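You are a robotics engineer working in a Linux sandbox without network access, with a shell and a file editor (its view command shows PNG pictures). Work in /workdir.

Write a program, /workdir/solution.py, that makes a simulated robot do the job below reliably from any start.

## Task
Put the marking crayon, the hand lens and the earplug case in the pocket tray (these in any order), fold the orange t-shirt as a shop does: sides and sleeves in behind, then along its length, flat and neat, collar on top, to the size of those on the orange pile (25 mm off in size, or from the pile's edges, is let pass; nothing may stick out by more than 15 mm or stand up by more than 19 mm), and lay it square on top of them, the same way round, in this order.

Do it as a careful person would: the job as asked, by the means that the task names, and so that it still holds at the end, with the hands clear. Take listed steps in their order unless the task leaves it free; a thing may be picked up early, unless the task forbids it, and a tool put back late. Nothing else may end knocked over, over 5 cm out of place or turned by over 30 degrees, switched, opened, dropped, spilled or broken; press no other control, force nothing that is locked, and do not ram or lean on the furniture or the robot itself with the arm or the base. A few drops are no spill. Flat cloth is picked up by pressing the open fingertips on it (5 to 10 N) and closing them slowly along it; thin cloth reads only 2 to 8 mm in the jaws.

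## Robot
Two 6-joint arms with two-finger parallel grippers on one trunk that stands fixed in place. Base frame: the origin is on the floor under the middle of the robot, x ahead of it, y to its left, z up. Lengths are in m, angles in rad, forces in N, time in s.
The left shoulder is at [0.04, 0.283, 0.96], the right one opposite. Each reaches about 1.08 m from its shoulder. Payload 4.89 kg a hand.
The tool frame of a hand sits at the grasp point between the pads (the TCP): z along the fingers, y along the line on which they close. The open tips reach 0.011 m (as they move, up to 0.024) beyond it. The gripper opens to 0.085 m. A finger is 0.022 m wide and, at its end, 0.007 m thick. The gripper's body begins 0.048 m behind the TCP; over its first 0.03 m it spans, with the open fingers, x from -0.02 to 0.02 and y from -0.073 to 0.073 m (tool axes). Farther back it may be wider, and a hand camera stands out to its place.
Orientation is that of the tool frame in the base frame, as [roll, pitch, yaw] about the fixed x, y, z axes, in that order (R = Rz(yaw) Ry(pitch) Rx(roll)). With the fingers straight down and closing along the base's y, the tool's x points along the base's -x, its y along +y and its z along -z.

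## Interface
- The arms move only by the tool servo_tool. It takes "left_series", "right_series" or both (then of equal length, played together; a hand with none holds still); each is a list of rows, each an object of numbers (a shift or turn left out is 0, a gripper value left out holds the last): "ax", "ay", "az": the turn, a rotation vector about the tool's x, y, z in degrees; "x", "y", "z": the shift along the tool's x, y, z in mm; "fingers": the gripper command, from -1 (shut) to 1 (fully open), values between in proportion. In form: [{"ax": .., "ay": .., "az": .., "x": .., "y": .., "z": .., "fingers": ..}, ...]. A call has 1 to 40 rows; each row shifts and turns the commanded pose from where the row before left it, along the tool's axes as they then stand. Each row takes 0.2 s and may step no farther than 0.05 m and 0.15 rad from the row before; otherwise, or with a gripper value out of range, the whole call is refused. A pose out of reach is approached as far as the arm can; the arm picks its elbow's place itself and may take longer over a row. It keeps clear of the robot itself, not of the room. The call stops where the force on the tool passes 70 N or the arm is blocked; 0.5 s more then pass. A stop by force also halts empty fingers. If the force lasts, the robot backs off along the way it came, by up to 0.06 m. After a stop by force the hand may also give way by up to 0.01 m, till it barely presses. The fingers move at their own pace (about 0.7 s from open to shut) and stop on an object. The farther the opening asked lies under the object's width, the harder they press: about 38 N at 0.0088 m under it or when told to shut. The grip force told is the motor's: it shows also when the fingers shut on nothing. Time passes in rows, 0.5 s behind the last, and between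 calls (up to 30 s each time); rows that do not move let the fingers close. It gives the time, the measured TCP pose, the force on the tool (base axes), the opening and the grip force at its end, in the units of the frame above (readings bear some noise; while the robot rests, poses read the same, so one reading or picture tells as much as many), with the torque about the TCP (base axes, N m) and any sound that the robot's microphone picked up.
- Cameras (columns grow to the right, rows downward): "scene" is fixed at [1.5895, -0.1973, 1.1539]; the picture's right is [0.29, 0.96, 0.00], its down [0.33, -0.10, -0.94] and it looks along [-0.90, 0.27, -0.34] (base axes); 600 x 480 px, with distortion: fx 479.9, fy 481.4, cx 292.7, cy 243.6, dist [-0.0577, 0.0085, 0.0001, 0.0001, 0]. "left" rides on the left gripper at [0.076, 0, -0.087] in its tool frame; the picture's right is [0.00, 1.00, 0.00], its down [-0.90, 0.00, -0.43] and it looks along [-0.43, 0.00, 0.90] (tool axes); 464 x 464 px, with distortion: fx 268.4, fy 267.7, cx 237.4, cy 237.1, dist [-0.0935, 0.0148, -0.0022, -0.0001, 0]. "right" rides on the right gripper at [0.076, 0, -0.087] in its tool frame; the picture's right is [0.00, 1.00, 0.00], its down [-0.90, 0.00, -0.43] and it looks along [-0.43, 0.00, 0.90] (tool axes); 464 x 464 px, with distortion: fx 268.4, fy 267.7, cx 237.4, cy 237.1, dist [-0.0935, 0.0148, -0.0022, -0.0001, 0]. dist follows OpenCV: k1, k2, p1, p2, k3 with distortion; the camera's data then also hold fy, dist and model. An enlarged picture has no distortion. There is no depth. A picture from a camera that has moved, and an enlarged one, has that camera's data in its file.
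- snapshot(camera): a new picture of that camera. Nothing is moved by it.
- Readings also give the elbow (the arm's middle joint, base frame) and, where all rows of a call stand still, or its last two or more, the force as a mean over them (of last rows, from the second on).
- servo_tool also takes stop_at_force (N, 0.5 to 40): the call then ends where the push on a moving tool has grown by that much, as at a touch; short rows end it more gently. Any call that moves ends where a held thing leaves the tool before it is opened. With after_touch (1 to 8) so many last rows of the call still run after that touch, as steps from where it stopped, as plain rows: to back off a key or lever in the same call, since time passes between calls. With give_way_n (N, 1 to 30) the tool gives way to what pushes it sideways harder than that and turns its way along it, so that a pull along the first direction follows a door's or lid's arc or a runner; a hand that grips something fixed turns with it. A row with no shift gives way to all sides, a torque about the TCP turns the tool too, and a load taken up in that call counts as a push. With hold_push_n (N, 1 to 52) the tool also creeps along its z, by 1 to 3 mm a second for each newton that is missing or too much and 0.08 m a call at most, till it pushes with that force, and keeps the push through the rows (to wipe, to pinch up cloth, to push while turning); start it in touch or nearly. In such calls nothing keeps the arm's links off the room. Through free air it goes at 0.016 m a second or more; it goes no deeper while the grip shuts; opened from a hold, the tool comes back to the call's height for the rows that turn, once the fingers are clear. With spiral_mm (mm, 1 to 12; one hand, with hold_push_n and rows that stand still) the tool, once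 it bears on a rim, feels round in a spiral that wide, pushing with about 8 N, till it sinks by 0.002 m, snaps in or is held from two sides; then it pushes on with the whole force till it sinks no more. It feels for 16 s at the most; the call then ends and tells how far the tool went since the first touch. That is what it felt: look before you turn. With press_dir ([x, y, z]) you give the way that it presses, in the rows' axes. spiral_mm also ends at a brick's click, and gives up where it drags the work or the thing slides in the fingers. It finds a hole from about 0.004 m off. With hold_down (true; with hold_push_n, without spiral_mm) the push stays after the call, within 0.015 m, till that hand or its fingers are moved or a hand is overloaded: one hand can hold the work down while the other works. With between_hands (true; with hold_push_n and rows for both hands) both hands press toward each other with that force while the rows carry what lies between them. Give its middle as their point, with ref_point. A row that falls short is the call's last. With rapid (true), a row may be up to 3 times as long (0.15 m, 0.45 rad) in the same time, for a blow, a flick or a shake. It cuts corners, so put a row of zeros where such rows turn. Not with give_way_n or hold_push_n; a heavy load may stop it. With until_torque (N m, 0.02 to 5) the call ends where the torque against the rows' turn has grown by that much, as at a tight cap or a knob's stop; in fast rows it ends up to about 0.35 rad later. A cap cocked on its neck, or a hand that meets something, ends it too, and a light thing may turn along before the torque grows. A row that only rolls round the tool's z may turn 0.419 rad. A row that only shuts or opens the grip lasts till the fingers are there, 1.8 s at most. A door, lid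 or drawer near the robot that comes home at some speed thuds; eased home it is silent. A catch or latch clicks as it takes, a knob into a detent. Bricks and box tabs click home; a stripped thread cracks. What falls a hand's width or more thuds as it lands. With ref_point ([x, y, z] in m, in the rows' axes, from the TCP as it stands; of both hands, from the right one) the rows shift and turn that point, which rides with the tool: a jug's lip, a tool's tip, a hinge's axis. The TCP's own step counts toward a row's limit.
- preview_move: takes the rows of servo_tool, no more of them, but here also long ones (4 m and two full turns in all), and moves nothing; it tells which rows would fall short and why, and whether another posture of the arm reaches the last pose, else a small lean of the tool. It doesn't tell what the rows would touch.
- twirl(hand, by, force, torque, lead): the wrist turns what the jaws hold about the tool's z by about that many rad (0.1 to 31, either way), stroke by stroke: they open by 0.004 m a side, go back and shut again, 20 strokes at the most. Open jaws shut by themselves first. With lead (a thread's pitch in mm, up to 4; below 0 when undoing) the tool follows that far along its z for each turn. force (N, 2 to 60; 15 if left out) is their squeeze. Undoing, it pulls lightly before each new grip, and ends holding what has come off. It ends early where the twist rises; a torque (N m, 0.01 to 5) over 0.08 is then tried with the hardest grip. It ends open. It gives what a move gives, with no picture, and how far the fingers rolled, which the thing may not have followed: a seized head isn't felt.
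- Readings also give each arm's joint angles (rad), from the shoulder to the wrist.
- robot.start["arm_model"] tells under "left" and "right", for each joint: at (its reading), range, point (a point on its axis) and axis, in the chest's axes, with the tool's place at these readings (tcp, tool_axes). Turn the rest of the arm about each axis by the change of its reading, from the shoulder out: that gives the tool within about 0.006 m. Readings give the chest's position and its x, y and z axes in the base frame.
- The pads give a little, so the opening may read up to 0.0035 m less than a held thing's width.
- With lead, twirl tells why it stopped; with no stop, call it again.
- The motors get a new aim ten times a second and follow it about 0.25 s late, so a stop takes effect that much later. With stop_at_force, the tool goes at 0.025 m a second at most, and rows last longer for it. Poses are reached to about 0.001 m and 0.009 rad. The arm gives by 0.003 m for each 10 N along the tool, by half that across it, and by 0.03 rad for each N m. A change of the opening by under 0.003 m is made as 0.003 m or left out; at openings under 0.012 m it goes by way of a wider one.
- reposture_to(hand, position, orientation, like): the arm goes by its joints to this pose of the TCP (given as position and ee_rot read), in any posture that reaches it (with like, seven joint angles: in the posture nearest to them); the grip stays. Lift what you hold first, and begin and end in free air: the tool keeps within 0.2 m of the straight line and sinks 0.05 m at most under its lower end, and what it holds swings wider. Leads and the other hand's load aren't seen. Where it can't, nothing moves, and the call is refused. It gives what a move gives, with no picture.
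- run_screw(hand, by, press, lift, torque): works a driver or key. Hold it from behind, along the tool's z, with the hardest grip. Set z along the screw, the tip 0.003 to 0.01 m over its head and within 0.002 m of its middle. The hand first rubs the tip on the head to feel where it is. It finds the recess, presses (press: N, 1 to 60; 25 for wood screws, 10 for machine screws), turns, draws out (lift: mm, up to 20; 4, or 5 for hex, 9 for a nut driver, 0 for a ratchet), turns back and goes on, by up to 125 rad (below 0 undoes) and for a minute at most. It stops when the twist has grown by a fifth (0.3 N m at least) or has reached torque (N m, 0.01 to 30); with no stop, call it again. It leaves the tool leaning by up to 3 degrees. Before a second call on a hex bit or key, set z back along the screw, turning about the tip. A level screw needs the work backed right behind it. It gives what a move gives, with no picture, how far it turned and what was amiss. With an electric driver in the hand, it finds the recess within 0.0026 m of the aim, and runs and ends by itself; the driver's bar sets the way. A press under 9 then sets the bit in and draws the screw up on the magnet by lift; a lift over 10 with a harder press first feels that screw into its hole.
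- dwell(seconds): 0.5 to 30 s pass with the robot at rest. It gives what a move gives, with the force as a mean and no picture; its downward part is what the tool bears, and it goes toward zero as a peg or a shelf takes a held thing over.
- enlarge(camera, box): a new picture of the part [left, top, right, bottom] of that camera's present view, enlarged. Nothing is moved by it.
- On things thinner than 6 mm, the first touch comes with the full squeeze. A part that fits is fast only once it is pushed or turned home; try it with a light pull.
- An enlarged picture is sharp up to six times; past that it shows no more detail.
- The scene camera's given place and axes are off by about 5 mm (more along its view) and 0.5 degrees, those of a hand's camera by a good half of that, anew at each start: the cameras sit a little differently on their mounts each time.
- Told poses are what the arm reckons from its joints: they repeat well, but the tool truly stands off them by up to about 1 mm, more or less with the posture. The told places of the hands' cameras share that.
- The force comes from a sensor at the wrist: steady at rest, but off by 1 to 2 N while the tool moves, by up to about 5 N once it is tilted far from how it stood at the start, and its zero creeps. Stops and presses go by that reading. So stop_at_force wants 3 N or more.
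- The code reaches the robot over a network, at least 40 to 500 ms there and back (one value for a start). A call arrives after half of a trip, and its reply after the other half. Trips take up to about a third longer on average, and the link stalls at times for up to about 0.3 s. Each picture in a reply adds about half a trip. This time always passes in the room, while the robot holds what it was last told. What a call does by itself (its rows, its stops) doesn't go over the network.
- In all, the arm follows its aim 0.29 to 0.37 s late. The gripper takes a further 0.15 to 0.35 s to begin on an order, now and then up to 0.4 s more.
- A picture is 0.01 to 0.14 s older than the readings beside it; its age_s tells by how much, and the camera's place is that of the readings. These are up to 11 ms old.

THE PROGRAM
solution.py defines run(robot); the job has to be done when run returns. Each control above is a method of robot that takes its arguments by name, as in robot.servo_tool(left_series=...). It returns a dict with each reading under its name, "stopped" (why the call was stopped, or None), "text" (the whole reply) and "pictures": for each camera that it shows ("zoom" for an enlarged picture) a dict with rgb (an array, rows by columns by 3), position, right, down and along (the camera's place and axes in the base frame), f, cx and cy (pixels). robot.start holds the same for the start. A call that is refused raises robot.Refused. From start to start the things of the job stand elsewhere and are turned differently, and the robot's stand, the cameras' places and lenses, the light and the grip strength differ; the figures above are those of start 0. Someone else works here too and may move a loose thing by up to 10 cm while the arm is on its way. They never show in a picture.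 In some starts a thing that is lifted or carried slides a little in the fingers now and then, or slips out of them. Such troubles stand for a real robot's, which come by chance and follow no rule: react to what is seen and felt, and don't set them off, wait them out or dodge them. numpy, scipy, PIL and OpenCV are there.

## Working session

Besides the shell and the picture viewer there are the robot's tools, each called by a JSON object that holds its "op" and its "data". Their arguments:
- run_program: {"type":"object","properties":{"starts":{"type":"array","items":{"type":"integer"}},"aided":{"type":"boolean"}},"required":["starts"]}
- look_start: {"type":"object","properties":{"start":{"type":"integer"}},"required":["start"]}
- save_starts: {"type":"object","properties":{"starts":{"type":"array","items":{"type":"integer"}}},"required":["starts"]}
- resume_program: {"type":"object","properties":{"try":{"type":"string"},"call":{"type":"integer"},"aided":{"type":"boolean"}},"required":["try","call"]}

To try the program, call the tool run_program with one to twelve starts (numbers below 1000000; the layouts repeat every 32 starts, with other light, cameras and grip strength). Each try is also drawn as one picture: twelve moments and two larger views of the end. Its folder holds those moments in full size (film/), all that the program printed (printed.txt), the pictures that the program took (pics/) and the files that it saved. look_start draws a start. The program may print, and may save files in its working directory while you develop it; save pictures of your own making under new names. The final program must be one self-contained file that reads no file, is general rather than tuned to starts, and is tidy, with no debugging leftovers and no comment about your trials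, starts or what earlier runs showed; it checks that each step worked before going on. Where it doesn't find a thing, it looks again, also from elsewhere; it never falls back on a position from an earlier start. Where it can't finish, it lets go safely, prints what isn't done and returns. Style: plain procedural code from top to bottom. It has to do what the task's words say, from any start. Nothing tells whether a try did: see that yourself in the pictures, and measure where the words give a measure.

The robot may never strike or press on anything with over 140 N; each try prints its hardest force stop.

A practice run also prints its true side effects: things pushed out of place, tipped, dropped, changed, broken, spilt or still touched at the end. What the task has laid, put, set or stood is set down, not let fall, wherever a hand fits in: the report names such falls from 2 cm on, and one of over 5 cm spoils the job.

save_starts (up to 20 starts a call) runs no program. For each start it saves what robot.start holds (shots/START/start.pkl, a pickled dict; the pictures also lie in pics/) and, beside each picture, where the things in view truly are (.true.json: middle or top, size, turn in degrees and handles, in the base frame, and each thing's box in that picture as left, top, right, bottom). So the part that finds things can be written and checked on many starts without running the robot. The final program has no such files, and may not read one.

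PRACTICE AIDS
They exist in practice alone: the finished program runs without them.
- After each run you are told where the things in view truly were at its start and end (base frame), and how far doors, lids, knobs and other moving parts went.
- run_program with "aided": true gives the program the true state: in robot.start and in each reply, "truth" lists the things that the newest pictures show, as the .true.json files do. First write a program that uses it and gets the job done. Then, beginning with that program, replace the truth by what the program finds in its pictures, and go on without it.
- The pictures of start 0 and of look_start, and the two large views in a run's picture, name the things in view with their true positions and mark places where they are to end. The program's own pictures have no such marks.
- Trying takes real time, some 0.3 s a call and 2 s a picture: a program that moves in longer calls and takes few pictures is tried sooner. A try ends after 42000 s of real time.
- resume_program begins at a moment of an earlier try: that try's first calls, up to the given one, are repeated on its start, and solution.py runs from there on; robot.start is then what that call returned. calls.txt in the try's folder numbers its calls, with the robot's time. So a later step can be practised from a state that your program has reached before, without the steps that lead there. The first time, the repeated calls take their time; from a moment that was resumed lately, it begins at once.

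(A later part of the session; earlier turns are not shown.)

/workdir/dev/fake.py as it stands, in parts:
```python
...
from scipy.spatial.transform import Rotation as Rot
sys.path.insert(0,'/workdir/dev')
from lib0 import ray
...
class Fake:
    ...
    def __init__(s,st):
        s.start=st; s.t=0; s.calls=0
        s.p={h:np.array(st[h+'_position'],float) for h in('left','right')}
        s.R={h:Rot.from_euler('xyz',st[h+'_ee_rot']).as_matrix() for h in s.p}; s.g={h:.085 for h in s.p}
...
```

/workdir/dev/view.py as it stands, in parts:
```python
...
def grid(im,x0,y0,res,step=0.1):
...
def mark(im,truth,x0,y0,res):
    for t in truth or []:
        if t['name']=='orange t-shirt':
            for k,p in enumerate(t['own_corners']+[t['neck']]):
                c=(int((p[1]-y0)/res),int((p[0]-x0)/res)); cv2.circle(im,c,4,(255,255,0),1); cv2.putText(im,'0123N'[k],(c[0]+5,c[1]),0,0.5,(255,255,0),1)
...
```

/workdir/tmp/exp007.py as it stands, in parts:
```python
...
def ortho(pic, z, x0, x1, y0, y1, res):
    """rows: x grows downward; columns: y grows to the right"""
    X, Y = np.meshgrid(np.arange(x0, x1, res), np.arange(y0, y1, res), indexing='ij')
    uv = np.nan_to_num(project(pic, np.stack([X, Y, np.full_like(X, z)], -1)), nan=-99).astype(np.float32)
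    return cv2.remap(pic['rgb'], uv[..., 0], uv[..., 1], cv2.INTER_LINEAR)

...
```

{"op": "run_program", "data": {"starts": [0,32,64,96,128,160,192,224,256,288,320,352], "aided": true}}

```text
start 0: the program ran to its end; ended at 161 s after 95 calls; force stops 0; side effects: none; picture: runs/010_start0/film.png
truly, at the start (base frame, m): marking crayon middle [0.669, -0.332, 0.748], turned -85.0 degrees; pocket tray top [0.783, 0.384, 0.744], turned -75.0 degrees; hand lens middle [0.999, -0.247, 0.749], turned -101.0 degrees; earplug case middle [0.82, -0.288, 0.75], turned -13.0 degrees; orange t-shirt middle [0.755, 0.019, 0.758], its own corners (two of the hem, then the upper outer ends) [[0.799, 0.279, 0.742], [0.816, 0.214, 0.742], [0.855, 0.137, 0.773], [0.681, 0.019, 0.768]], the middle of its top edge [0.793, -0.131, 0.755], 28% lying open; pocket tray middle [0.783, 0.384, 0.755], turned -75.0 degrees
truly, at the end (base frame, m): marking crayon middle [0.611, -0.52, 0.748], turned -90.0 degrees; pocket tray top [0.783, 0.384, 0.744], turned -75.0 degrees; hand lens middle [0.607, -0.699, 0.749], turned -90.0 degrees; earplug case middle [0.611, -0.61, 0.75], turned 0.0 degrees; orange t-shirt middle [0.855, -0.435, 0.782], its own corners (two of the hem, then the upper outer ends) [[0.799, -0.318, 0.742], [0.893, -0.363, 0.749], [0.911, -0.526, 0.78], [0.859, -0.25, 0.741]], the middle of its top edge [0.963, -0.393, 0.782], 28% lying open; folded orange t-shirt middle [0.851, -0.543, 0.769], turned -82.0 degrees; folded orange t-shirt middle [0.854, -0.531, 0.749], turned -85.0 degrees

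start 32: the program ran to its end; ended at 175 s after 100 calls; force stops 0; side effects: none; picture: runs/010_start32/film.png
truly, at the start (base frame, m): marking crayon middle [0.669, -0.332, 0.748], turned -85.0 degrees; pocket tray top [0.783, 0.383, 0.744], turned -75.0 degrees; hand lens middle [0.999, -0.248, 0.749], turned -101.0 degrees; earplug case middle [0.82, -0.289, 0.75], turned -13.0 degrees; orange t-shirt middle [0.755, 0.018, 0.758], its own corners (two of the hem, then the upper outer ends) [[0.799, 0.279, 0.742], [0.816, 0.213, 0.742], [0.855, 0.137, 0.773], [0.681, 0.019, 0.768]], the middle of its top edge [0.793, -0.131, 0.755], 28% lying open; folded orange t-shirt middle [0.849, -0.543, 0.769], turned -82.0 degrees; folded orange t-shirt middle [0.852, -0.531, 0.749], turned -85.0 degrees
truly, at the end (base frame, m): marking crayon middle [0.61, -0.52, 0.748], turned -90.0 degrees; pocket tray top [0.783, 0.383, 0.744], turned -75.0 degrees; hand lens middle [0.611, -0.701, 0.749], turned -91.0 degrees; earplug case middle [0.609, -0.609, 0.75], turned 0.0 degrees; orange t-shirt middle [0.83, 0.17, 0.759], its own corners (two of the hem, then the upper outer ends) [[0.795, 0.287, 0.742], [0.879, 0.278, 0.758], [0.596, 0.206, 0.741], [0.887, 0.166, 0.746]], the middle of its top edge [0.813, -0.043, 0.749], 29% lying open; folded orange t-shirt middle [0.849, -0.543, 0.769], turned -82.0 degrees; folded orange t-shirt middle [0.852, -0.531, 0.749], turned -85.0 degrees

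start 64: the program ran to its end; ended at 140 s after 83 calls; force stops 1, the hardest at 73 N; side effects: none; picture: runs/010_start64/film.png
truly, at the start (base frame, m): marking crayon middle [0.669, -0.332, 0.748], turned -85.0 degrees; pocket tray top [0.783, 0.383, 0.744], turned -75.0 degrees; hand lens middle [0.999, -0.248, 0.749], turned -101.0 degrees; earplug case middle [0.82, -0.289, 0.75], turned -13.0 degrees; orange t-shirt middle [0.755, 0.018, 0.758], its own corners (two of the hem, then the upper outer ends) [[0.799, 0.279, 0.742], [0.816, 0.213, 0.742], [0.855, 0.137, 0.773], [0.681, 0.019, 0.768]], the middle of its top edge [0.793, -0.131, 0.755], 28% lying open; pocket tray middle [0.783, 0.383, 0.755], turned -75.0 degrees
truly, at the end (base frame, m): marking crayon middle [0.611, -0.52, 0.748], turned -90.0 degrees; pocket tray top [0.783, 0.383, 0.744], turned -75.0 degrees; hand lens middle [0.606, -0.7, 0.749], turned -90.0 degrees; earplug case middle [0.61, -0.61, 0.75], turned 0.0 degrees; orange t-shirt middle [0.792, -0.054, 0.752], its own corners (two of the hem, then the upper outer ends) [[0.738, 0.297, 0.752], [0.836, 0.185, 0.741], [0.677, -0.342, 0.741], [0.872, -0.065, 0.773]], the middle of its top edge [0.897, -0.311, 0.748], 46% lying open

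start 96: the program ran to its end; ended at 183 s after 95 calls; force stops 0; side effects: none; picture: runs/010_start96/film.png
truly, at the start (base frame, m): marking crayon middle [0.669, -0.332, 0.748], turned -85.0 degrees; pocket tray top [0.783, 0.383, 0.744], turned -75.0 degrees; hand lens middle [0.999, -0.248, 0.749], turned -101.0 degrees; earplug case middle [0.82, -0.289, 0.75], turned -13.0 degrees; orange t-shirt middle [0.755, 0.018, 0.758], its own corners (two of the hem, then the upper outer ends) [[0.799, 0.279, 0.742], [0.816, 0.213, 0.742], [0.855, 0.137, 0.773], [0.681, 0.019, 0.768]], the middle of its top edge [0.793, -0.131, 0.755], 28% lying open; pocket tray middle [0.783, 0.383, 0.755], turned -75.0 degrees
truly, at the end (base frame, m): marking crayon middle [0.611, -0.52, 0.748], turned -90.0 degrees; pocket tray top [0.783, 0.383, 0.744], turned -75.0 degrees; hand lens middle [0.608, -0.699, 0.749], turned -90.0 degrees; earplug case middle [0.611, -0.611, 0.75], turned 0.0 degrees; orange t-shirt middle [0.864, -0.43, 0.78], its own corners (two of the hem, then the upper outer ends) [[0.827, -0.222, 0.749], [0.871, -0.385, 0.741], [0.884, -0.481, 0.793], [0.856, -0.201, 0.741]], the middle of its top edge [0.943, -0.427, 0.785], 27% lying open; folded orange t-shirt middle [0.852, -0.579, 0.769], turned -84.0 degrees; folded orange t-shirt middle [0.856, -0.569, 0.749], turned -87.0 degrees

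start 128: the program ran to its end; ended at 189 s after 96 calls; force stops 0; side effects: none; picture: runs/010_start128/film.png
truly, at the start (base frame, m): marking crayon middle [0.669, -0.332, 0.748], turned -85.0 degrees; pocket tray top [0.783, 0.383, 0.744], turned -75.0 degrees; hand lens middle [0.999, -0.248, 0.749], turned -101.0 degrees; earplug case middle [0.82, -0.289, 0.75], turned -13.0 degrees; orange t-shirt middle [0.755, 0.018, 0.758], its own corners (two of the hem, then the upper outer ends) [[0.799, 0.279, 0.742], [0.816, 0.213, 0.742], [0.855, 0.137, 0.773], [0.681, 0.019, 0.768]], the middle of its top edge [0.793, -0.131, 0.755], 28% lying open; folded orange t-shirt middle [0.849, -0.543, 0.769], turned -82.0 degrees; folded orange t-shirt middle [0.852, -0.531, 0.749], turned -85.0 degrees; pocket tray middle [0.783, 0.383, 0.755], turned -75.0 degrees
truly, at the end (base frame, m): marking crayon middle [0.611, -0.52, 0.748], turned -90.0 degrees; pocket tray top [0.783, 0.383, 0.744], turned -75.0 degrees; hand lens middle [0.61, -0.699, 0.749], turned -90.0 degrees; earplug case middle [0.609, -0.609, 0.75], turned 0.0 degrees; orange t-shirt middle [0.772, -0.018, 0.758], its own corners (two of the hem, then the upper outer ends) [[0.731, 0.033, 0.741], [0.805, -0.075, 0.752], [0.841, -0.092, 0.741], [0.771, -0.009, 0.741]], the middle of its top edge [0.96, -0.029, 0.742], 29% lying open; folded orange t-shirt middle [0.851, -0.543, 0.769], turned -83.0 degrees; folded orange t-shirt middle [0.854, -0.531, 0.749], turned -85.0 degrees

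start 160: the program ran to its end; ended at 162 s after 99 calls; force stops 0; side effects: none; picture: runs/010_start160/film.png
truly, at the start (base frame, m): marking crayon middle [0.669, -0.332, 0.748], turned -85.0 degrees; pocket tray top [0.783, 0.383, 0.744], turned -75.0 degrees; hand lens middle [0.999, -0.248, 0.749], turned -101.0 degrees; earplug case middle [0.82, -0.289, 0.75], turned -13.0 degrees; orange t-shirt middle [0.755, 0.018, 0.758], its own corners (two of the hem, then the upper outer ends) [[0.799, 0.279, 0.742], [0.816, 0.213, 0.742], [0.855, 0.137, 0.773], [0.681, 0.019, 0.768]], the middle of its top edge [0.793, -0.131, 0.755], 28% lying open
truly, at the end (base frame, m): marking crayon middle [0.61, -0.52, 0.748], turned -90.0 degrees; pocket tray top [0.783, 0.383, 0.744], turned -75.0 degrees; hand lens middle [0.61, -0.7, 0.749], turned -90.0 degrees; earplug case middle [0.841, -0.356, 0.759], turned 8.0 degrees; orange t-shirt middle [0.856, 0.174, 0.759], its own corners (two of the hem, then the upper outer ends) [[0.929, 0.313, 0.746], [0.661, 0.207, 0.752], [0.755, 0.271, 0.741], [0.892, 0.092, 0.749]], the middle of its top edge [0.8, -0.051, 0.743], 28% lying open; folded orange t-shirt middle [0.85, -0.543, 0.769], turned -82.0 degrees; folded orange t-shirt middle [0.852, -0.531, 0.749], turned -85.0 degrees

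start 192: the program ran to its end; ended at 209 s after 95 calls; force stops 0; side effects: none; picture: runs/010_start192/film.png
truly, at the start (base frame, m): marking crayon middle [0.669, -0.332, 0.748], turned -85.0 degrees; pocket tray top [0.783, 0.383, 0.744], turned -75.0 degrees; hand lens middle [0.999, -0.248, 0.749], turned -101.0 degrees; earplug case middle [0.82, -0.289, 0.75], turned -13.0 degrees; orange t-shirt middle [0.755, 0.018, 0.758], its own corners (two of the hem, then the upper outer ends) [[0.799, 0.279, 0.742], [0.816, 0.213, 0.742], [0.855, 0.137, 0.773], [0.681, 0.019, 0.768]], the middle of its top edge [0.793, -0.131, 0.755], 28% lying open; pocket tray middle [0.783, 0.383, 0.755], turned -75.0 degrees
truly, at the end (base frame, m): marking crayon middle [0.609, -0.521, 0.748], turned -90.0 degrees; pocket tray top [0.783, 0.383, 0.744], turned -75.0 degrees; hand lens middle [0.613, -0.701, 0.749], turned -91.0 degrees; earplug case middle [0.609, -0.61, 0.75], turned 0.0 degrees; orange t-shirt middle [0.771, -0.019, 0.76], its own corners (two of the hem, then the upper outer ends) [[0.831, 0.103, 0.743], [0.813, -0.065, 0.741], [0.857, -0.058, 0.741], [0.802, 0.022, 0.741]], the middle of its top edge [0.954, -0.067, 0.742], 27% lying open; folded orange t-shirt middle [0.849, -0.543, 0.769], turned -82.0 degrees; folded orange t-shirt middle [0.852, -0.531, 0.749], turned -85.0 degrees

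start 224: the program ran to its end; ended at 218 s after 96 calls; force stops 0; side effects: none; picture: runs/010_start224/film.png
truly, at the start (base frame, m): marking crayon middle [0.669, -0.332, 0.748], turned -85.0 degrees; pocket tray top [0.783, 0.384, 0.744], turned -75.0 degrees; hand lens middle [0.999, -0.247, 0.749], turned -101.0 degrees; earplug case middle [0.82, -0.288, 0.75], turned -13.0 degrees; orange t-shirt middle [0.755, 0.019, 0.758], its own corners (two of the hem, then the upper outer ends) [[0.799, 0.279, 0.742], [0.816, 0.214, 0.742], [0.855, 0.137, 0.773], [0.681, 0.019, 0.768]], the middle of its top edge [0.793, -0.131, 0.755], 28% lying open; folded orange t-shirt middle [0.849, -0.543, 0.769], turned -82.0 degrees; folded orange t-shirt middle [0.852, -0.531, 0.749], turned -85.0 degrees
truly, at the end (base frame, m): marking crayon middle [0.611, -0.52, 0.748], turned -92.0 degrees; pocket tray top [0.783, 0.384, 0.744], turned -75.0 degrees; hand lens middle [0.61, -0.7, 0.749], turned -90.0 degrees; earplug case middle [0.61, -0.61, 0.75], turned 0.0 degrees; orange t-shirt middle [0.865, -0.507, 0.798], its own corners (two of the hem, then the upper outer ends) [[0.849, -0.383, 0.742], [0.883, -0.579, 0.794], [0.91, -0.527, 0.794], [0.863, -0.44, 0.785]], the middle of its top edge [1.039, -0.469, 0.768], 22% lying open; folded orange t-shirt middle [0.851, -0.546, 0.769], turned -83.0 degrees; folded orange t-shirt middle [0.854, -0.534, 0.749], turned -85.0 degrees

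start 256: the program ran to its end; ended at 152 s after 88 calls; force stops 0; side effects: none; picture: runs/010_start256/film.png
truly, at the start (base frame, m): marking crayon middle [0.669, -0.332, 0.748], turned -85.0 degrees; pocket tray top [0.783, 0.384, 0.744], turned -75.0 degrees; hand lens middle [0.999, -0.247, 0.749], turned -101.0 degrees; earplug case middle [0.82, -0.288, 0.75], turned -13.0 degrees; orange t-shirt middle [0.755, 0.019, 0.758], its own corners (two of the hem, then the upper outer ends) [[0.799, 0.279, 0.742], [0.816, 0.214, 0.742], [0.855, 0.137, 0.773], [0.681, 0.019, 0.768]], the middle of its top edge [0.793, -0.131, 0.755], 28% lying open
truly, at the end (base frame, m): marking crayon middle [0.611, -0.52, 0.748], turned -90.0 degrees; pocket tray top [0.783, 0.384, 0.744], turned -75.0 degrees; hand lens middle [0.608, -0.7, 0.749], turned -90.0 degrees; earplug case middle [0.609, -0.61, 0.75], turned 0.0 degrees; orange t-shirt middle [0.766, -0.091, 0.755], its own corners (two of the hem, then the upper outer ends) [[0.686, 0.048, 0.746], [0.617, -0.054, 0.741], [0.837, -0.196, 0.741], [0.811, -0.144, 0.741]], the middle of its top edge [0.93, -0.238, 0.742], 29% lying open

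start 288: the program ran to its end; ended at 202 s after 102 calls; force stops 0; side effects: none; picture: runs/010_start288/film.png
truly, at the start (base frame, m): marking crayon middle [0.669, -0.332, 0.748], turned -85.0 degrees; pocket tray top [0.783, 0.383, 0.744], turned -75.0 degrees; hand lens middle [0.999, -0.248, 0.749], turned -101.0 degrees; earplug case middle [0.82, -0.289, 0.75], turned -13.0 degrees; orange t-shirt middle [0.755, 0.018, 0.758], its own corners (two of the hem, then the upper outer ends) [[0.799, 0.279, 0.742], [0.816, 0.213, 0.742], [0.855, 0.137, 0.773], [0.681, 0.019, 0.768]], the middle of its top edge [0.793, -0.131, 0.755], 28% lying open; folded orange t-shirt middle [0.849, -0.543, 0.769], turned -82.0 degrees; folded orange t-shirt middle [0.852, -0.531, 0.749], turned -85.0 degrees
truly, at the end (base frame, m): marking crayon middle [0.61, -0.52, 0.748], turned -90.0 degrees; pocket tray top [0.783, 0.383, 0.744], turned -75.0 degrees; hand lens middle [0.611, -0.701, 0.749], turned -90.0 degrees; earplug case middle [0.609, -0.609, 0.75], turned 0.0 degrees; orange t-shirt middle [0.848, -0.432, 0.777], its own corners (two of the hem, then the upper outer ends) [[0.71, -0.238, 0.742], [0.65, -0.327, 0.747], [0.915, -0.534, 0.785], [0.871, -0.306, 0.741]], the middle of its top edge [1.033, -0.474, 0.749], 37% lying open; folded orange t-shirt middle [0.85, -0.543, 0.769], turned -82.0 degrees; folded orange t-shirt middle [0.853, -0.531, 0.749], turned -85.0 degrees

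start 320: the program ran to its end; ended at 179 s after 105 calls; force stops 0; side effects: none; picture: runs/010_start320/film.png
truly, at the start (base frame, m): marking crayon middle [0.669, -0.332, 0.748], turned -85.0 degrees; pocket tray top [0.783, 0.383, 0.744], turned -75.0 degrees; hand lens middle [0.999, -0.248, 0.749], turned -101.0 degrees; earplug case middle [0.82, -0.289, 0.75], turned -13.0 degrees; orange t-shirt middle [0.755, 0.018, 0.758], its own corners (two of the hem, then the upper outer ends) [[0.799, 0.279, 0.742], [0.816, 0.213, 0.742], [0.855, 0.137, 0.773], [0.681, 0.019, 0.768]], the middle of its top edge [0.793, -0.131, 0.755], 28% lying open; pocket tray middle [0.783, 0.383, 0.755], turned -75.0 degrees; folded orange t-shirt middle [0.849, -0.543, 0.769], turned -82.0 degrees; folded orange t-shirt middle [0.852, -0.531, 0.749], turned -85.0 degrees
truly, at the end (base frame, m): marking crayon middle [0.611, -0.52, 0.748], turned -90.0 degrees; pocket tray top [0.783, 0.383, 0.744], turned -75.0 degrees; hand lens middle [0.608, -0.7, 0.749], turned -90.0 degrees; earplug case middle [0.609, -0.609, 0.75], turned 0.0 degrees; orange t-shirt middle [0.768, -0.083, 0.755], its own corners (two of the hem, then the upper outer ends) [[0.691, 0.038, 0.741], [0.595, -0.129, 0.747], [0.879, -0.137, 0.747], [0.8, -0.093, 0.741]], the middle of its top edge [0.95, -0.173, 0.764], 27% lying open; folded orange t-shirt middle [0.85, -0.543, 0.769], turned -82.0 degrees; folded orange t-shirt middle [0.853, -0.531, 0.749], turned -85.0 degrees

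start 352: the program ran to its end; ended at 179 s after 104 calls; force stops 0; side effects: none; picture: runs/010_start352/film.png
truly, at the start (base frame, m): marking crayon middle [0.669, -0.332, 0.748], turned -85.0 degrees; pocket tray top [0.783, 0.383, 0.744], turned -75.0 degrees; hand lens middle [0.999, -0.248, 0.749], turned -101.0 degrees; earplug case middle [0.82, -0.289, 0.75], turned -13.0 degrees; orange t-shirt middle [0.755, 0.018, 0.758], its own corners (two of the hem, then the upper outer ends) [[0.799, 0.279, 0.742], [0.816, 0.213, 0.742], [0.855, 0.137, 0.773], [0.681, 0.019, 0.768]], the middle of its top edge [0.793, -0.131, 0.755], 28% lying open; folded orange t-shirt middle [0.849, -0.543, 0.769], turned -82.0 degrees; folded orange t-shirt middle [0.852, -0.531, 0.749], turned -85.0 degrees
truly, at the end (base frame, m): marking crayon middle [0.611, -0.517, 0.748], turned -90.0 degrees; pocket tray top [0.783, 0.383, 0.744], turned -75.0 degrees; hand lens middle [0.61, -0.7, 0.749], turned -90.0 degrees; earplug case middle [0.61, -0.609, 0.75], turned 0.0 degrees; orange t-shirt middle [0.825, -0.116, 0.748], its own corners (two of the hem, then the upper outer ends) [[0.58, 0.151, 0.742], [0.563, -0.073, 0.687], [0.961, -0.289, 0.741], [0.91, -0.162, 0.757]], the middle of its top edge [1.095, -0.228, 0.742], 47% lying open; folded orange t-shirt middle [0.85, -0.543, 0.769], turned -82.0 degrees; folded orange t-shirt middle [0.853, -0.531, 0.749], turned -85.0 degrees
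```

```bash
cd /workdir; cat > dev/sheet.py <<'E'
"""python3 dev/sheet.py RUN out.png tag1,tag2,... [starts] [scale]: rows=starts, cols=tags (UPPER = ortho png, else scene pkl)"""
import sys,glob,pickle,cv2,numpy as np,os
run,out,tags=sys.argv[1:4]; tags=tags.split(',')
ds=sorted(glob.glob(f'/workdir/runs/{run}_start*'),key=lambda d:int(d.split('start')[-1]))
if len(sys.argv)>4 and sys.argv[4]!='all': ds=[f'/workdir/runs/{run}_start{s}' for s in sys.argv[4].split(',')]
H=int(sys.argv[5]) if len(sys.argv)>5 else 200
cols=int(sys.argv[6]) if len(sys.argv)>6 else len(tags)
W=int(H*1.45); cells=[]
for d in ds:
    for t in tags:
        im=np.zeros((H,W,3),np.uint8)
        if os.path.exists(f'{d}/{t}.png'):
            a=cv2.imread(f'{d}/{t}.png')
            if a.shape[:2]==(420,950):
                m=cv2.inRange(cv2.cvtColor(a,cv2.COLOR_BGR2HSV),(2,110,40),(17,255,255))>0
                a=a[40:360,(250 if t[0]!='E' else 30):(714 if t[0]!='E' else 494)]
            im=cv2.resize(a,(W,H),interpolation=cv2.INTER_AREA)
        else:
            fs=sorted(glob.glob(f'{d}/p*_{t}_scene.pkl'))
            if fs:
                pic=pickle.load(open(fs[-1],'rb'))[0]
                q=np.array([0.78,-0.1,0.86])-pic['position']; z=q@pic['along']
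                u,v=pic['cx']+pic['f']*(q@pic['right'])/z,pic['cy']+pic['f']*(q@pic['down'])/z
                hh=min(235,int(pic['f']*0.24/z)) if 'hang' not in t else min(235,int(pic['f']*0.36/z))
                if 'hang' in t: v-=hh*0.35
                a=cv2.getRectSubPix(np.ascontiguousarray(pic['rgb'][:,:,::-1]),(int(hh*2.9),2*hh),(float(u),float(v)))
                im=cv2.resize(a,(W,H),interpolation=cv2.INTER_AREA)
        cv2.putText(im,d.split('start')[-1]+' '+t,(3,13),0,0.45,(0,0,0),3); cv2.putText(im,d.split('start')[-1]+' '+t,(3,13),0,0.45,(0,255,255),1)
        cells.append(im)
while len(cells)%cols: cells.append(cells[0]*0)
cv2.imwrite(out,np.vstack([np.hstack(cells[i:i+cols]) for i in range(0,len(cells),cols)]))
E
python3 dev/sheet.py 010 tmp/a.png A,B,C,D,E 0,32,64,96,128,160 210; python3 dev/sheet.py 010 tmp/b.png A,B,C,D,E 192,224,256,288,320,352 210; tail -qn1 runs/010_start*/log.txt | cut -c1-30
```

```text
[3504|160.3] E l [0.501 0.6   
[3675|188.3] E l [0.5   0.599 
[2370|161.9] E l [0.498 0.599 
[3835|207.2] E l [0.502 0.6   
[4199|215.8] E l [0.5  0.6  1.
[3423|151.4] not turned
[4078|201.5] E l [0.499 0.6   
[2568|174.3] E l [0.498 0.599 
[3444|178.2] E l [0.501 0.6   
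[2842|178.3] E l [0.501 0.6   
[2220|138.1] not turned
[3750|182.1] E l [0.501 0.6   
```

View /workdir/tmp/a.png

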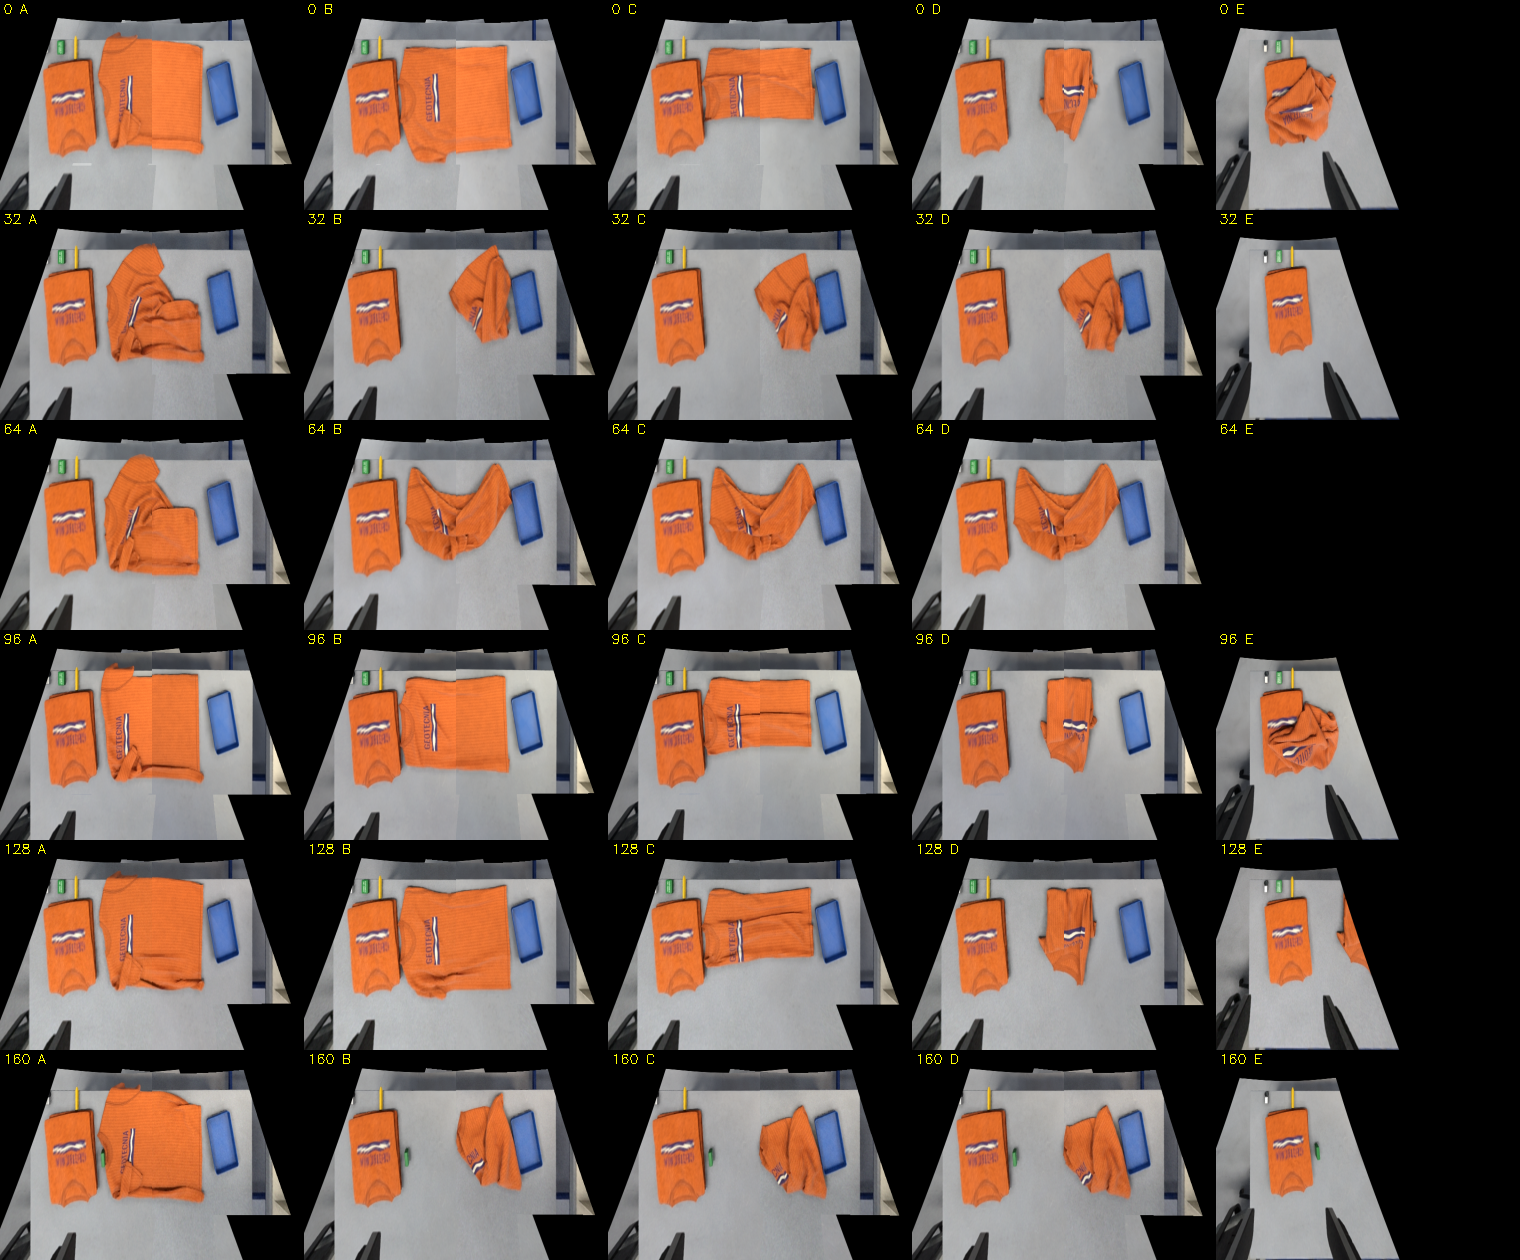

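View /workdir/tmp/b.png

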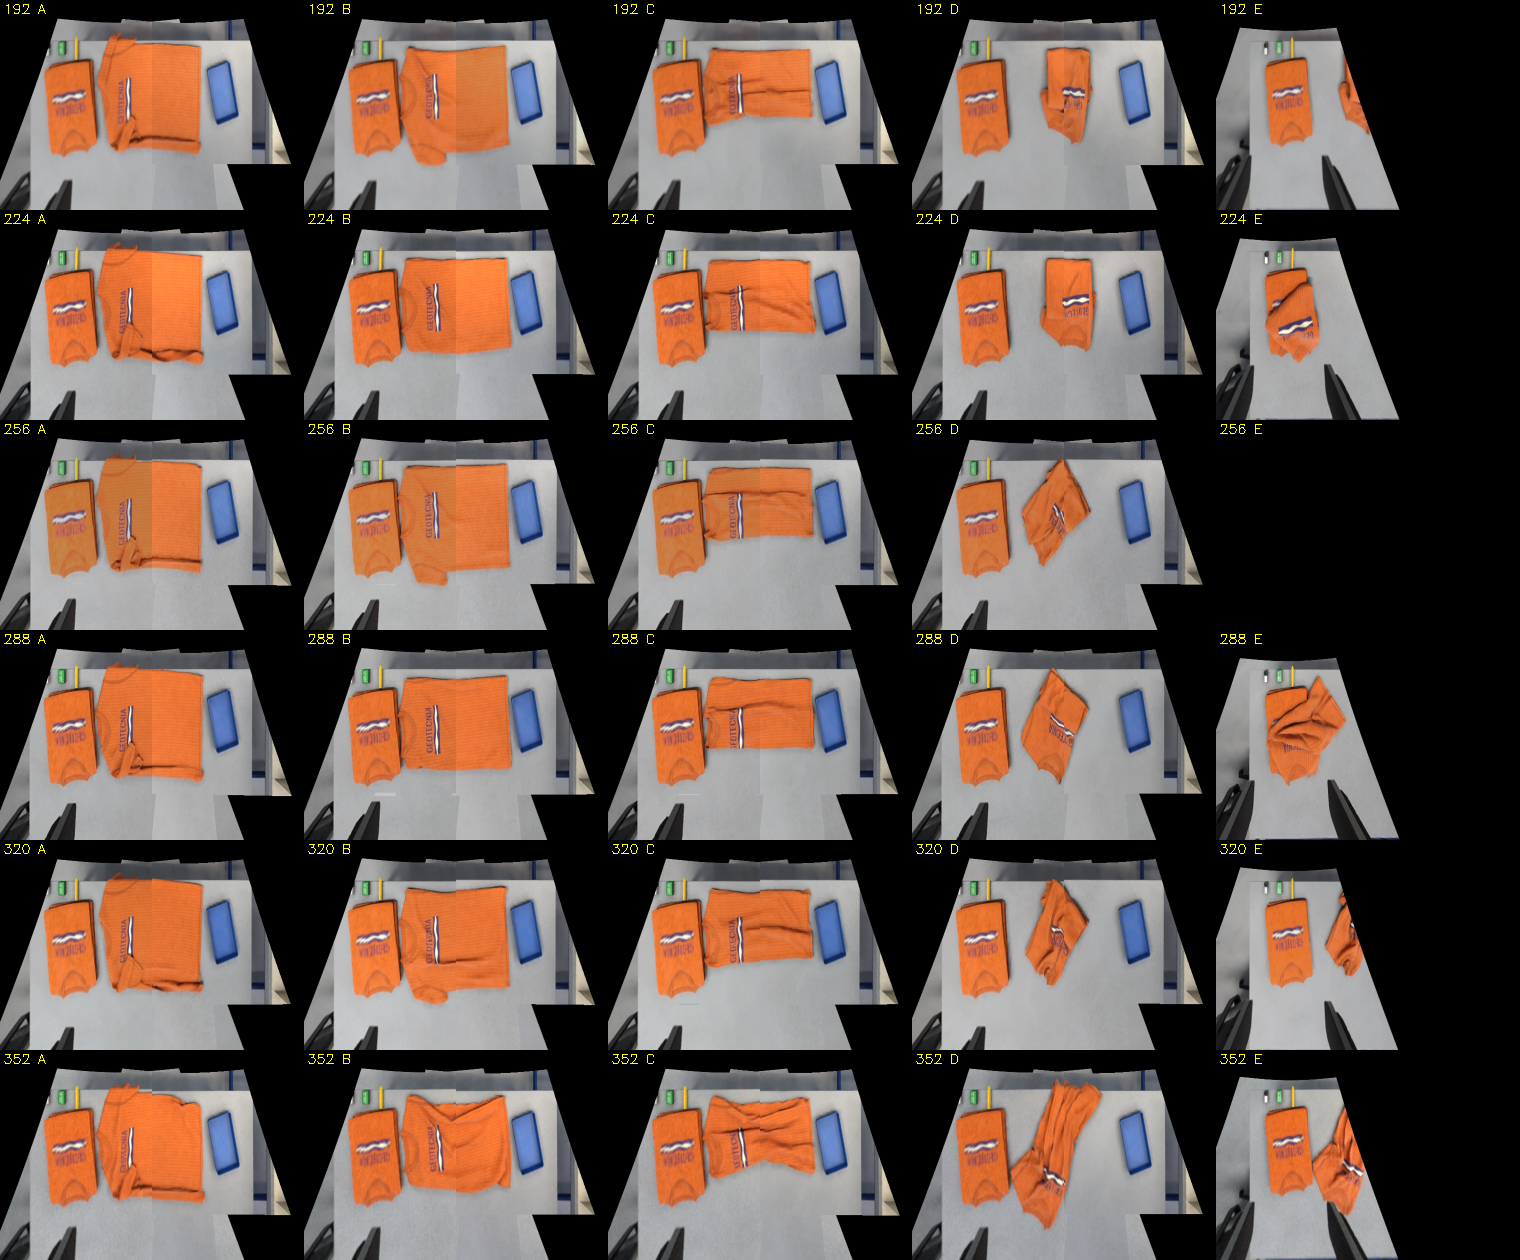

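```bash
cd /workdir; cat > dev/big.py <<'E'
"""python3 dev/big.py out.png cols run_start:tag ... gridded ortho of survey pngs with truth marks"""
import sys,glob,pickle,cv2,numpy as np
sys.path.insert(0,'/workdir/dev'); from view import *
ims=[]
for a in sys.argv[3:]:
    d,t=a.split(':'); d='/workdir/runs/'+d.replace('_','_start')
    fs=[f for f in sorted(glob.glob(f'{d}/p*_{t}_*.pkl')) if 'scene' not in f]
    y0=-0.45 if t[0]!='E' else -0.9
    box=(0.54,1.2,y0,y0+0.8); res=0.0016; z=0.746 if t[0]!='E' else 0.79
    pics=[pickle.load(open(f,'rb')) for f in fs]
    o=[ortho(p[0],z,*box,res) for p in pics]
    im=o[-1].copy()
    if len(o)>1: im[:,250:]=o[-2][:,250:]
    im=grid(im,box[0],box[2],res); mark(im,pics[-1][1],box[0],box[2],res)
    cv2.putText(im,a,(200,im.shape[0]-8),0,0.6,(0,255,255),2); ims.append(im)
c=int(sys.argv[2])
while len(ims)%c: ims.append(ims[0]*0)
cv2.imwrite(sys.argv[1],np.vstack([np.hstack(ims[i:i+c]) for i in range(0,len(ims),c)]))
E
python3 dev/big.py tmp/a.png 3 010_224:A 010_224:B 010_224:C 010_224:D 010_256:B 010_96:D; python3 dev/sheet.py 010 tmp/b.png c1hang,c2hang,c2mid,c2laid,c3top,c3laid,c4hang,c4mid,c4laid,c5mid,c5laid,E 224 260 4; cut -c1-330 runs/010_start224/log.txt
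```

```text
[0|0.0] 7 {'fling': 1, 'gap': 0.04, 'press': 10, 'low': 1, 'air': True, 'cyaw': 90, 'ch': 0.13}
[73|35.6] {'centre': array([ 0.853, -0.531]), 'length': 0.372, 'width': 0.286, 'heading': 5.0}
[73|35.6] {'centre': array([ 0.85 , -0.543]), 'length': 0.372, 'width': 0.286, 'heading': 8.0}
[563|46.8] held l [0.804 0.255 0.787] F[0.6, -0.2, -0.4] g4.8/32 | r [ 0.715 -0.14   0.803] F[0.7, -0.2, -1.0] g6.7/20
[795|52.0] c1hang l [0.44  0.244 1.201] F[0.6, -1.3, -0.6] g4.8/32 | r [ 0.442 -0.281  1.201] F[0.0, 1.1, -1.9] g4.5/32 [[0.448, 0.275, 1.177], [0.413, 0.256, 0.773], [0.438, -0.281, 0.65], [0.399, -0.176, 1.091]] [0.473, -0.359, 0.995] 1.196
[1053|59.1] c1laid l [0.996 0.242 0.773] F[-0.2, -1.2, -0.2] g4.8/32 | r [ 0.998 -0.284  0.774] F[-1.3, 1.0, 2.7] g4.8/32 [[1.009, 0.273, 0.751], [0.603, 0.265, 0.742], [0.544, -0.274, 0.651], [0.903, -0.173, 0.76]] [0.816, -0.336, 0.742] 0.776
[1252|67.0] SHORT left [ 0.66  0.15  1.22  0.   12.    0.  ] [ 1.0000e+00  2.4200e-01  8.4500e-01 -9.0218e+01  9.4300e+00 -3.6000e-02] time: 67.0
left_position: [0.9999, 0.2418, 0.8451]
left_ee_rot: [2.977, 0.0, 1.567]
left_wrist_force: [0.2, -0.1, -0.3]
left_torque: [0.02, 0.03, 0.0]
[1252|67.0] SHORT right [ 0.66 -0.25  1.22  0.   12.    0.  ] [ 1.    -0.283  0.834 90.003  7.368 -0.229] time: 67.0
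left_position: [0.9999, 0.2418, 0.8451]
left_ee_rot: [2.977, 0.0, 1.567]
left_wrist_force: [0.2, -0.1, -0.3]
left_torque: [0.02, 0.03, 0.0]
[1269|70.7] A l [0.66  0.152 1.22 ] F[0.9, 0.3, 0.0] g85.1/0 | r [ 0.659 -0.249  1.22 ] F[1.1, 0.0, -0.8] g85.1/0 [[0.997, 0.271, 0.747], [0.603, 0.265, 0.742], [0.545, -0.274, 0.651], [0.9, -0.171, 0.76]] [0.813, -0.338, 0.742] 0.78
[1269|70.7] rect {'centre': array([ 0.79244196, -0.05527991]), 'length': 0.6663683471679688, 'width': 0.4702713623046875, 'heading': 87.93824768066406}
[1269|70.7] near line 176.517 -0.587 [0.665 0.245] [ 0.63  -0.343]
[1334|79.6] down l [0.666 0.246 0.764] F[-1.3, 0.1, 10.9] g40.6/2 | r [ 0.631 -0.343  0.764] F[-1.8, 0.1, 13.3] g40.6/2
[1558|85.8] shut l [0.667 0.245 0.766] F[0.7, -0.6, 14.8] g3.8/10 | r [ 0.631 -0.342  0.766] F[-0.2, -0.4, 15.3] g3.8/32
[1669|88.7] held l [0.666 0.246 0.78 ] F[1.0, -0.2, -0.8] g2.9/32 | r [ 0.63  -0.343  0.78 ] F[-1.2, 0.5, 0.0] g3.5/32
[1809|92.5] c2hang l [0.797 0.248 1.284] F[0.4, -0.5, -0.3] g2.9/32 | r [ 0.798 -0.349  1.284] F[0.8, -0.2, -1.4] g3.5/32 [[0.815, 0.296, 0.867], [0.791, 0.26, 1.215], [0.781, -0.304, 1.116], [0.801, -0.201, 0.741]] [0.792, -0.381, 1.061] 1.274
[1905|95.6] c2mid l [0.893 0.248 1.026] F[1.0, -1.3, -0.1] g2.9/32 | r [ 0.893 -0.348  1.025] F[0.4, 0.4, 0.3] g3.5/32 [[1.004, 0.288, 0.742], [0.89, 0.261, 0.957], [0.87, -0.305, 0.86], [0.849, -0.222, 0.743]] [0.938, -0.386, 0.808] 1.015
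[2067|100.1] c2laid l [0.609 0.247 0.775] F[1.2, -1.2, 1.2] g2.9/32 | r [ 0.61  -0.346  0.774] F[1.2, 0.1, 0.4] g3.5/32 [[0.913, 0.291, 0.742], [0.654, 0.262, 0.751], [0.75, -0.294, 0.741], [0.822, -0.214, 0.741]] [0.82, -0.388, 0.742] 0.766
[2173|107.8] B l [0.66  0.149 1.219] F[0.4, 0.0, 0.2] g84.8/0 | r [ 0.66  -0.249  1.22 ] F[0.2, -0.4, 0.4] g85.1/0 [[0.913, 0.291, 0.742], [0.659, 0.261, 0.753], [0.75, -0.294, 0.741], [0.822, -0.214, 0.741]] [0.821, -0.388, 0.742] 0.765
[2173|107.8] rect {'centre': array([ 0.80442023, -0.04589474]), 'length': 0.685002685546875, 'width': 0.38318804931640627, 'heading': 89.78131103515625}
[2173|107.8] far line 180.546 -0.617 [0.897 0.273] [ 0.903 -0.343]
[2289|118.2] down l [0.899 0.273 0.765] F[0.8, 0.8, 9.3] g41.3/2 | r [ 0.904 -0.343  0.764] F[-2.5, 0.6, 10.7] g40.3/2
[2512|124.3] shut l [0.899 0.273 0.767] F[2.6, -1.0, 13.1] g6.1/8 | r [ 0.904 -0.344  0.766] F[0.1, 1.0, 15.0] g5.8/5
[2608|127.3] held l [0.898 0.273 0.782] F[0.3, 0.2, -0.3] g3.2/32 | r [ 0.903 -0.343  0.78 ] F[0.5, 0.8, -0.5] g3.5/29
[2707|130.3] c3top l [0.747 0.272 0.864] F[0.9, -0.3, -0.3] g3.2/32 | r [ 0.703 -0.346  0.959] F[-0.2, 0.6, -1.6] g3.2/29 [[0.732, 0.29, 0.837], [0.673, 0.256, 0.743], [0.753, -0.292, 0.75], [0.757, -0.197, 0.741]] [0.7, -0.39, 0.86] 0.948
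[2832|134.4] c3laid l [0.887 0.273 0.774] F[-0.5, 0.1, 3.0] g3.2/32 | r [ 0.892 -0.342  0.772] F[-0.3, 0.2, 0.0] g3.2/29 [[0.882, 0.295, 0.745], [0.672, 0.257, 0.745], [0.755, -0.291, 0.741], [0.808, -0.183, 0.741]] [0.812, -0.383, 0.742] 0.772
[2962|142.9] C l [0.66  0.152 1.219] F[0.3, -0.2, 0.7] g85.1/0 | r [ 0.661 -0.249  1.219] F[-0.5, -0.4, 0.5] g85.1/0 [[0.871, 0.296, 0.753], [0.672, 0.257, 0.745], [0.755, -0.291, 0.741], [0.808, -0.183, 0.741]] [0.812, -0.383, 0.742] 0.772
[2962|142.9] rect {'centre': array([ 0.76386072, -0.04451907]), 'length': 0.6887286987304687, 'width': 0.29262921142578124, 'heading': 89.11518859863281}
[2962|142.9] hem line 90.0 -0.38 [ 0.874 -0.015] [ 0.648 -0.015]
[2969|148.7] SHORT left [ 0.874 -0.015  0.815  0.     1.     0.   ] [ 0.867 -0.01   0.887  0.023  1.49  -0.033] time: 148.7
left_position: [0.8675, -0.0097, 0.8875]
left_ee_rot: [-3.141, 0.026, 3.142]
left_wrist_force: [0.9, -0.1, 0.2]
left_torque: [0.03, 0.13, 
[2969|148.7] SHORT right [ 0.648 -0.015  0.815  0.     0.     0.   ] [ 0.648 -0.015  0.883 -0.32   0.001  0.206] time: 148.7
left_position: [0.8675, -0.0097, 0.8875]
left_ee_rot: [-3.141, 0.026, 3.142]
left_wrist_force: [0.9, -0.1, 0.2]
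left_torque: [0.03, 0.13, 
[3034|154.7] down l [ 0.874 -0.015  0.765] F[0.3, 0.2, 3.0] g50.6/0 | r [ 0.648 -0.015  0.766] F[-0.2, 0.3, 1.9] g49.9/1
[3245|160.7] shut l [ 0.875 -0.016  0.768] F[0.6, -1.0, 7.5] g7.7/21 | r [ 0.648 -0.015  0.768] F[1.7, 0.7, 6.5] g7.0/14
[3335|163.1] held l [ 0.874 -0.015  0.786] F[0.4, 0.2, 0.2] g7.0/20 | r [ 0.648 -0.015  0.786] F[0.7, 1.0, -0.3] g6.7/12
[3405|165.1] SHORT left [ 0.975  0.095  1.153 90.    38.     0.   ] [ 0.871 -0.047  0.907 -0.055 10.829  0.363] time: 165.1
left_position: [0.871, -0.0473, 0.9066]
left_ee_rot: [3.135, 0.189, 3.14]
left_wrist_force: [0.5, -0.9, -0.2]
left_torque: [0.15, 0.11, 0.
[3405|165.1] SHORT right [ 0.977 -0.135  1.153 90.    34.     0.   ] [ 0.645 -0.05   0.929  0.263 -0.     0.023] time: 165.1
left_position: [0.871, -0.0473, 0.9066]
left_ee_rot: [3.135, 0.189, 3.14]
left_wrist_force: [0.5, -0.9, -0.2]
left_torque: [0.15, 0.11, 0.
[3420|165.1] c4hang l [ 0.871 -0.047  0.907] F[0.5, -0.9, -0.2] g7.0/21 | r [ 0.645 -0.05   0.929] F[-0.3, 0.6, -1.1] g6.7/11 [[0.857, 0.157, 0.755], [0.651, 0.11, 0.744], [0.739, -0.238, 0.741], [0.824, -0.128, 0.741]] [0.812, -0.332, 0.742] 0.919
[3551|170.4] c4mid l [0.792 0.094 0.924] F[0.3, -0.8, 0.2] g6.4/18 | r [ 0.791 -0.135  0.925] F[0.2, -0.7, 0.5] g6.1/10 [[0.818, 0.11, 0.743], [0.841, -0.076, 0.742], [0.888, -0.065, 0.741], [0.85, 0.015, 0.758]] [1.011, -0.041, 0.742] 0.917
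[3652|173.9] c4laid l [0.62  0.096 0.78 ] F[1.0, -0.8, 1.1] g6.4/18 | r [ 0.621 -0.135  0.78 ] F[1.4, 0.1, 0.6] g5.1/31 [[0.741, 0.106, 0.742], [0.792, -0.085, 0.741], [0.863, -0.058, 0.741], [0.778, 0.012, 0.754]] [0.961, 0.011, 0.742] 0.797
[3744|181.7] D l [0.662 0.15  1.219] F[0.4, -0.4, 0.1] g84.8/0 | r [ 0.66 -0.25  1.22] F[-0.1, 0.0, -1.4] g85.1/0 [[0.741, 0.105, 0.743], [0.792, -0.085, 0.741], [0.863, -0.058, 0.741], [0.779, 0.012, 0.754]] [0.961, 0.011, 0.742] 0.797
[3744|181.7] rect {'centre': array([ 0.78775446, -0.02073462]), 'length': 0.3670210876464844, 'width': 0.33152984619140624, 'heading': -8.350753784179688}
[3800|193.2] down l [0.5   0.599 1.08 ] F[0.2, 0.4, 0.7] g84.8/0 | r [ 0.768 -0.16   0.772] F[-0.6, 0.7, 2.4] g50.6/1
[3883|197.1] shut l [0.5   0.599 1.08 ] F[0.3, 0.2, 0.4] g84.8/0 | r [ 0.768 -0.16   0.774] F[-1.1, -0.2, 6.2] g9.3/32
[3938|200.1] held l [0.5   0.599 1.08 ] F[0.0, 0.4, 0.3] g84.8/0 | r [ 0.768 -0.16   0.793] F[0.2, 0.3, -0.8] g9.0/31
[4029|204.1] c5mid l [0.5   0.599 1.08 ] F[0.4, 0.4, 0.3] g84.8/0 | r [ 0.868 -0.48   0.895] F[0.4, 0.3, -1.1] g9.0/32 [[0.817, -0.25, 0.743], [0.883, -0.402, 0.809], [0.904, -0.367, 0.774], [0.874, -0.347, 0.741]] [1.039, -0.317, 0.742] 0.897
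[4105|207.6] c5laid l [0.5  0.6  1.08] F[0.7, 0.6, 0.0] g84.8/0 | r [ 0.87  -0.682  0.818] F[0.3, 3.6, 2.6] g8.3/32 [[0.849, -0.383, 0.742], [0.882, -0.581, 0.794], [0.909, -0.528, 0.796], [0.863, -0.44, 0.785]] [1.039, -0.47, 0.768] 0.842
[4199|215.8] E l [0.5  0.6  1.08] F[-0.1, 0.5, 0.5] g84.8/0 | r [ 0.68  -0.543  1.147] F[0.2, -0.4, -0.2] g85.1/0 [[0.849, -0.383, 0.742], [0.883, -0.579, 0.794], [0.91, -0.527, 0.794], [0.863, -0.44, 0.785]] [1.039, -0.469, 0.768] 0.84
```

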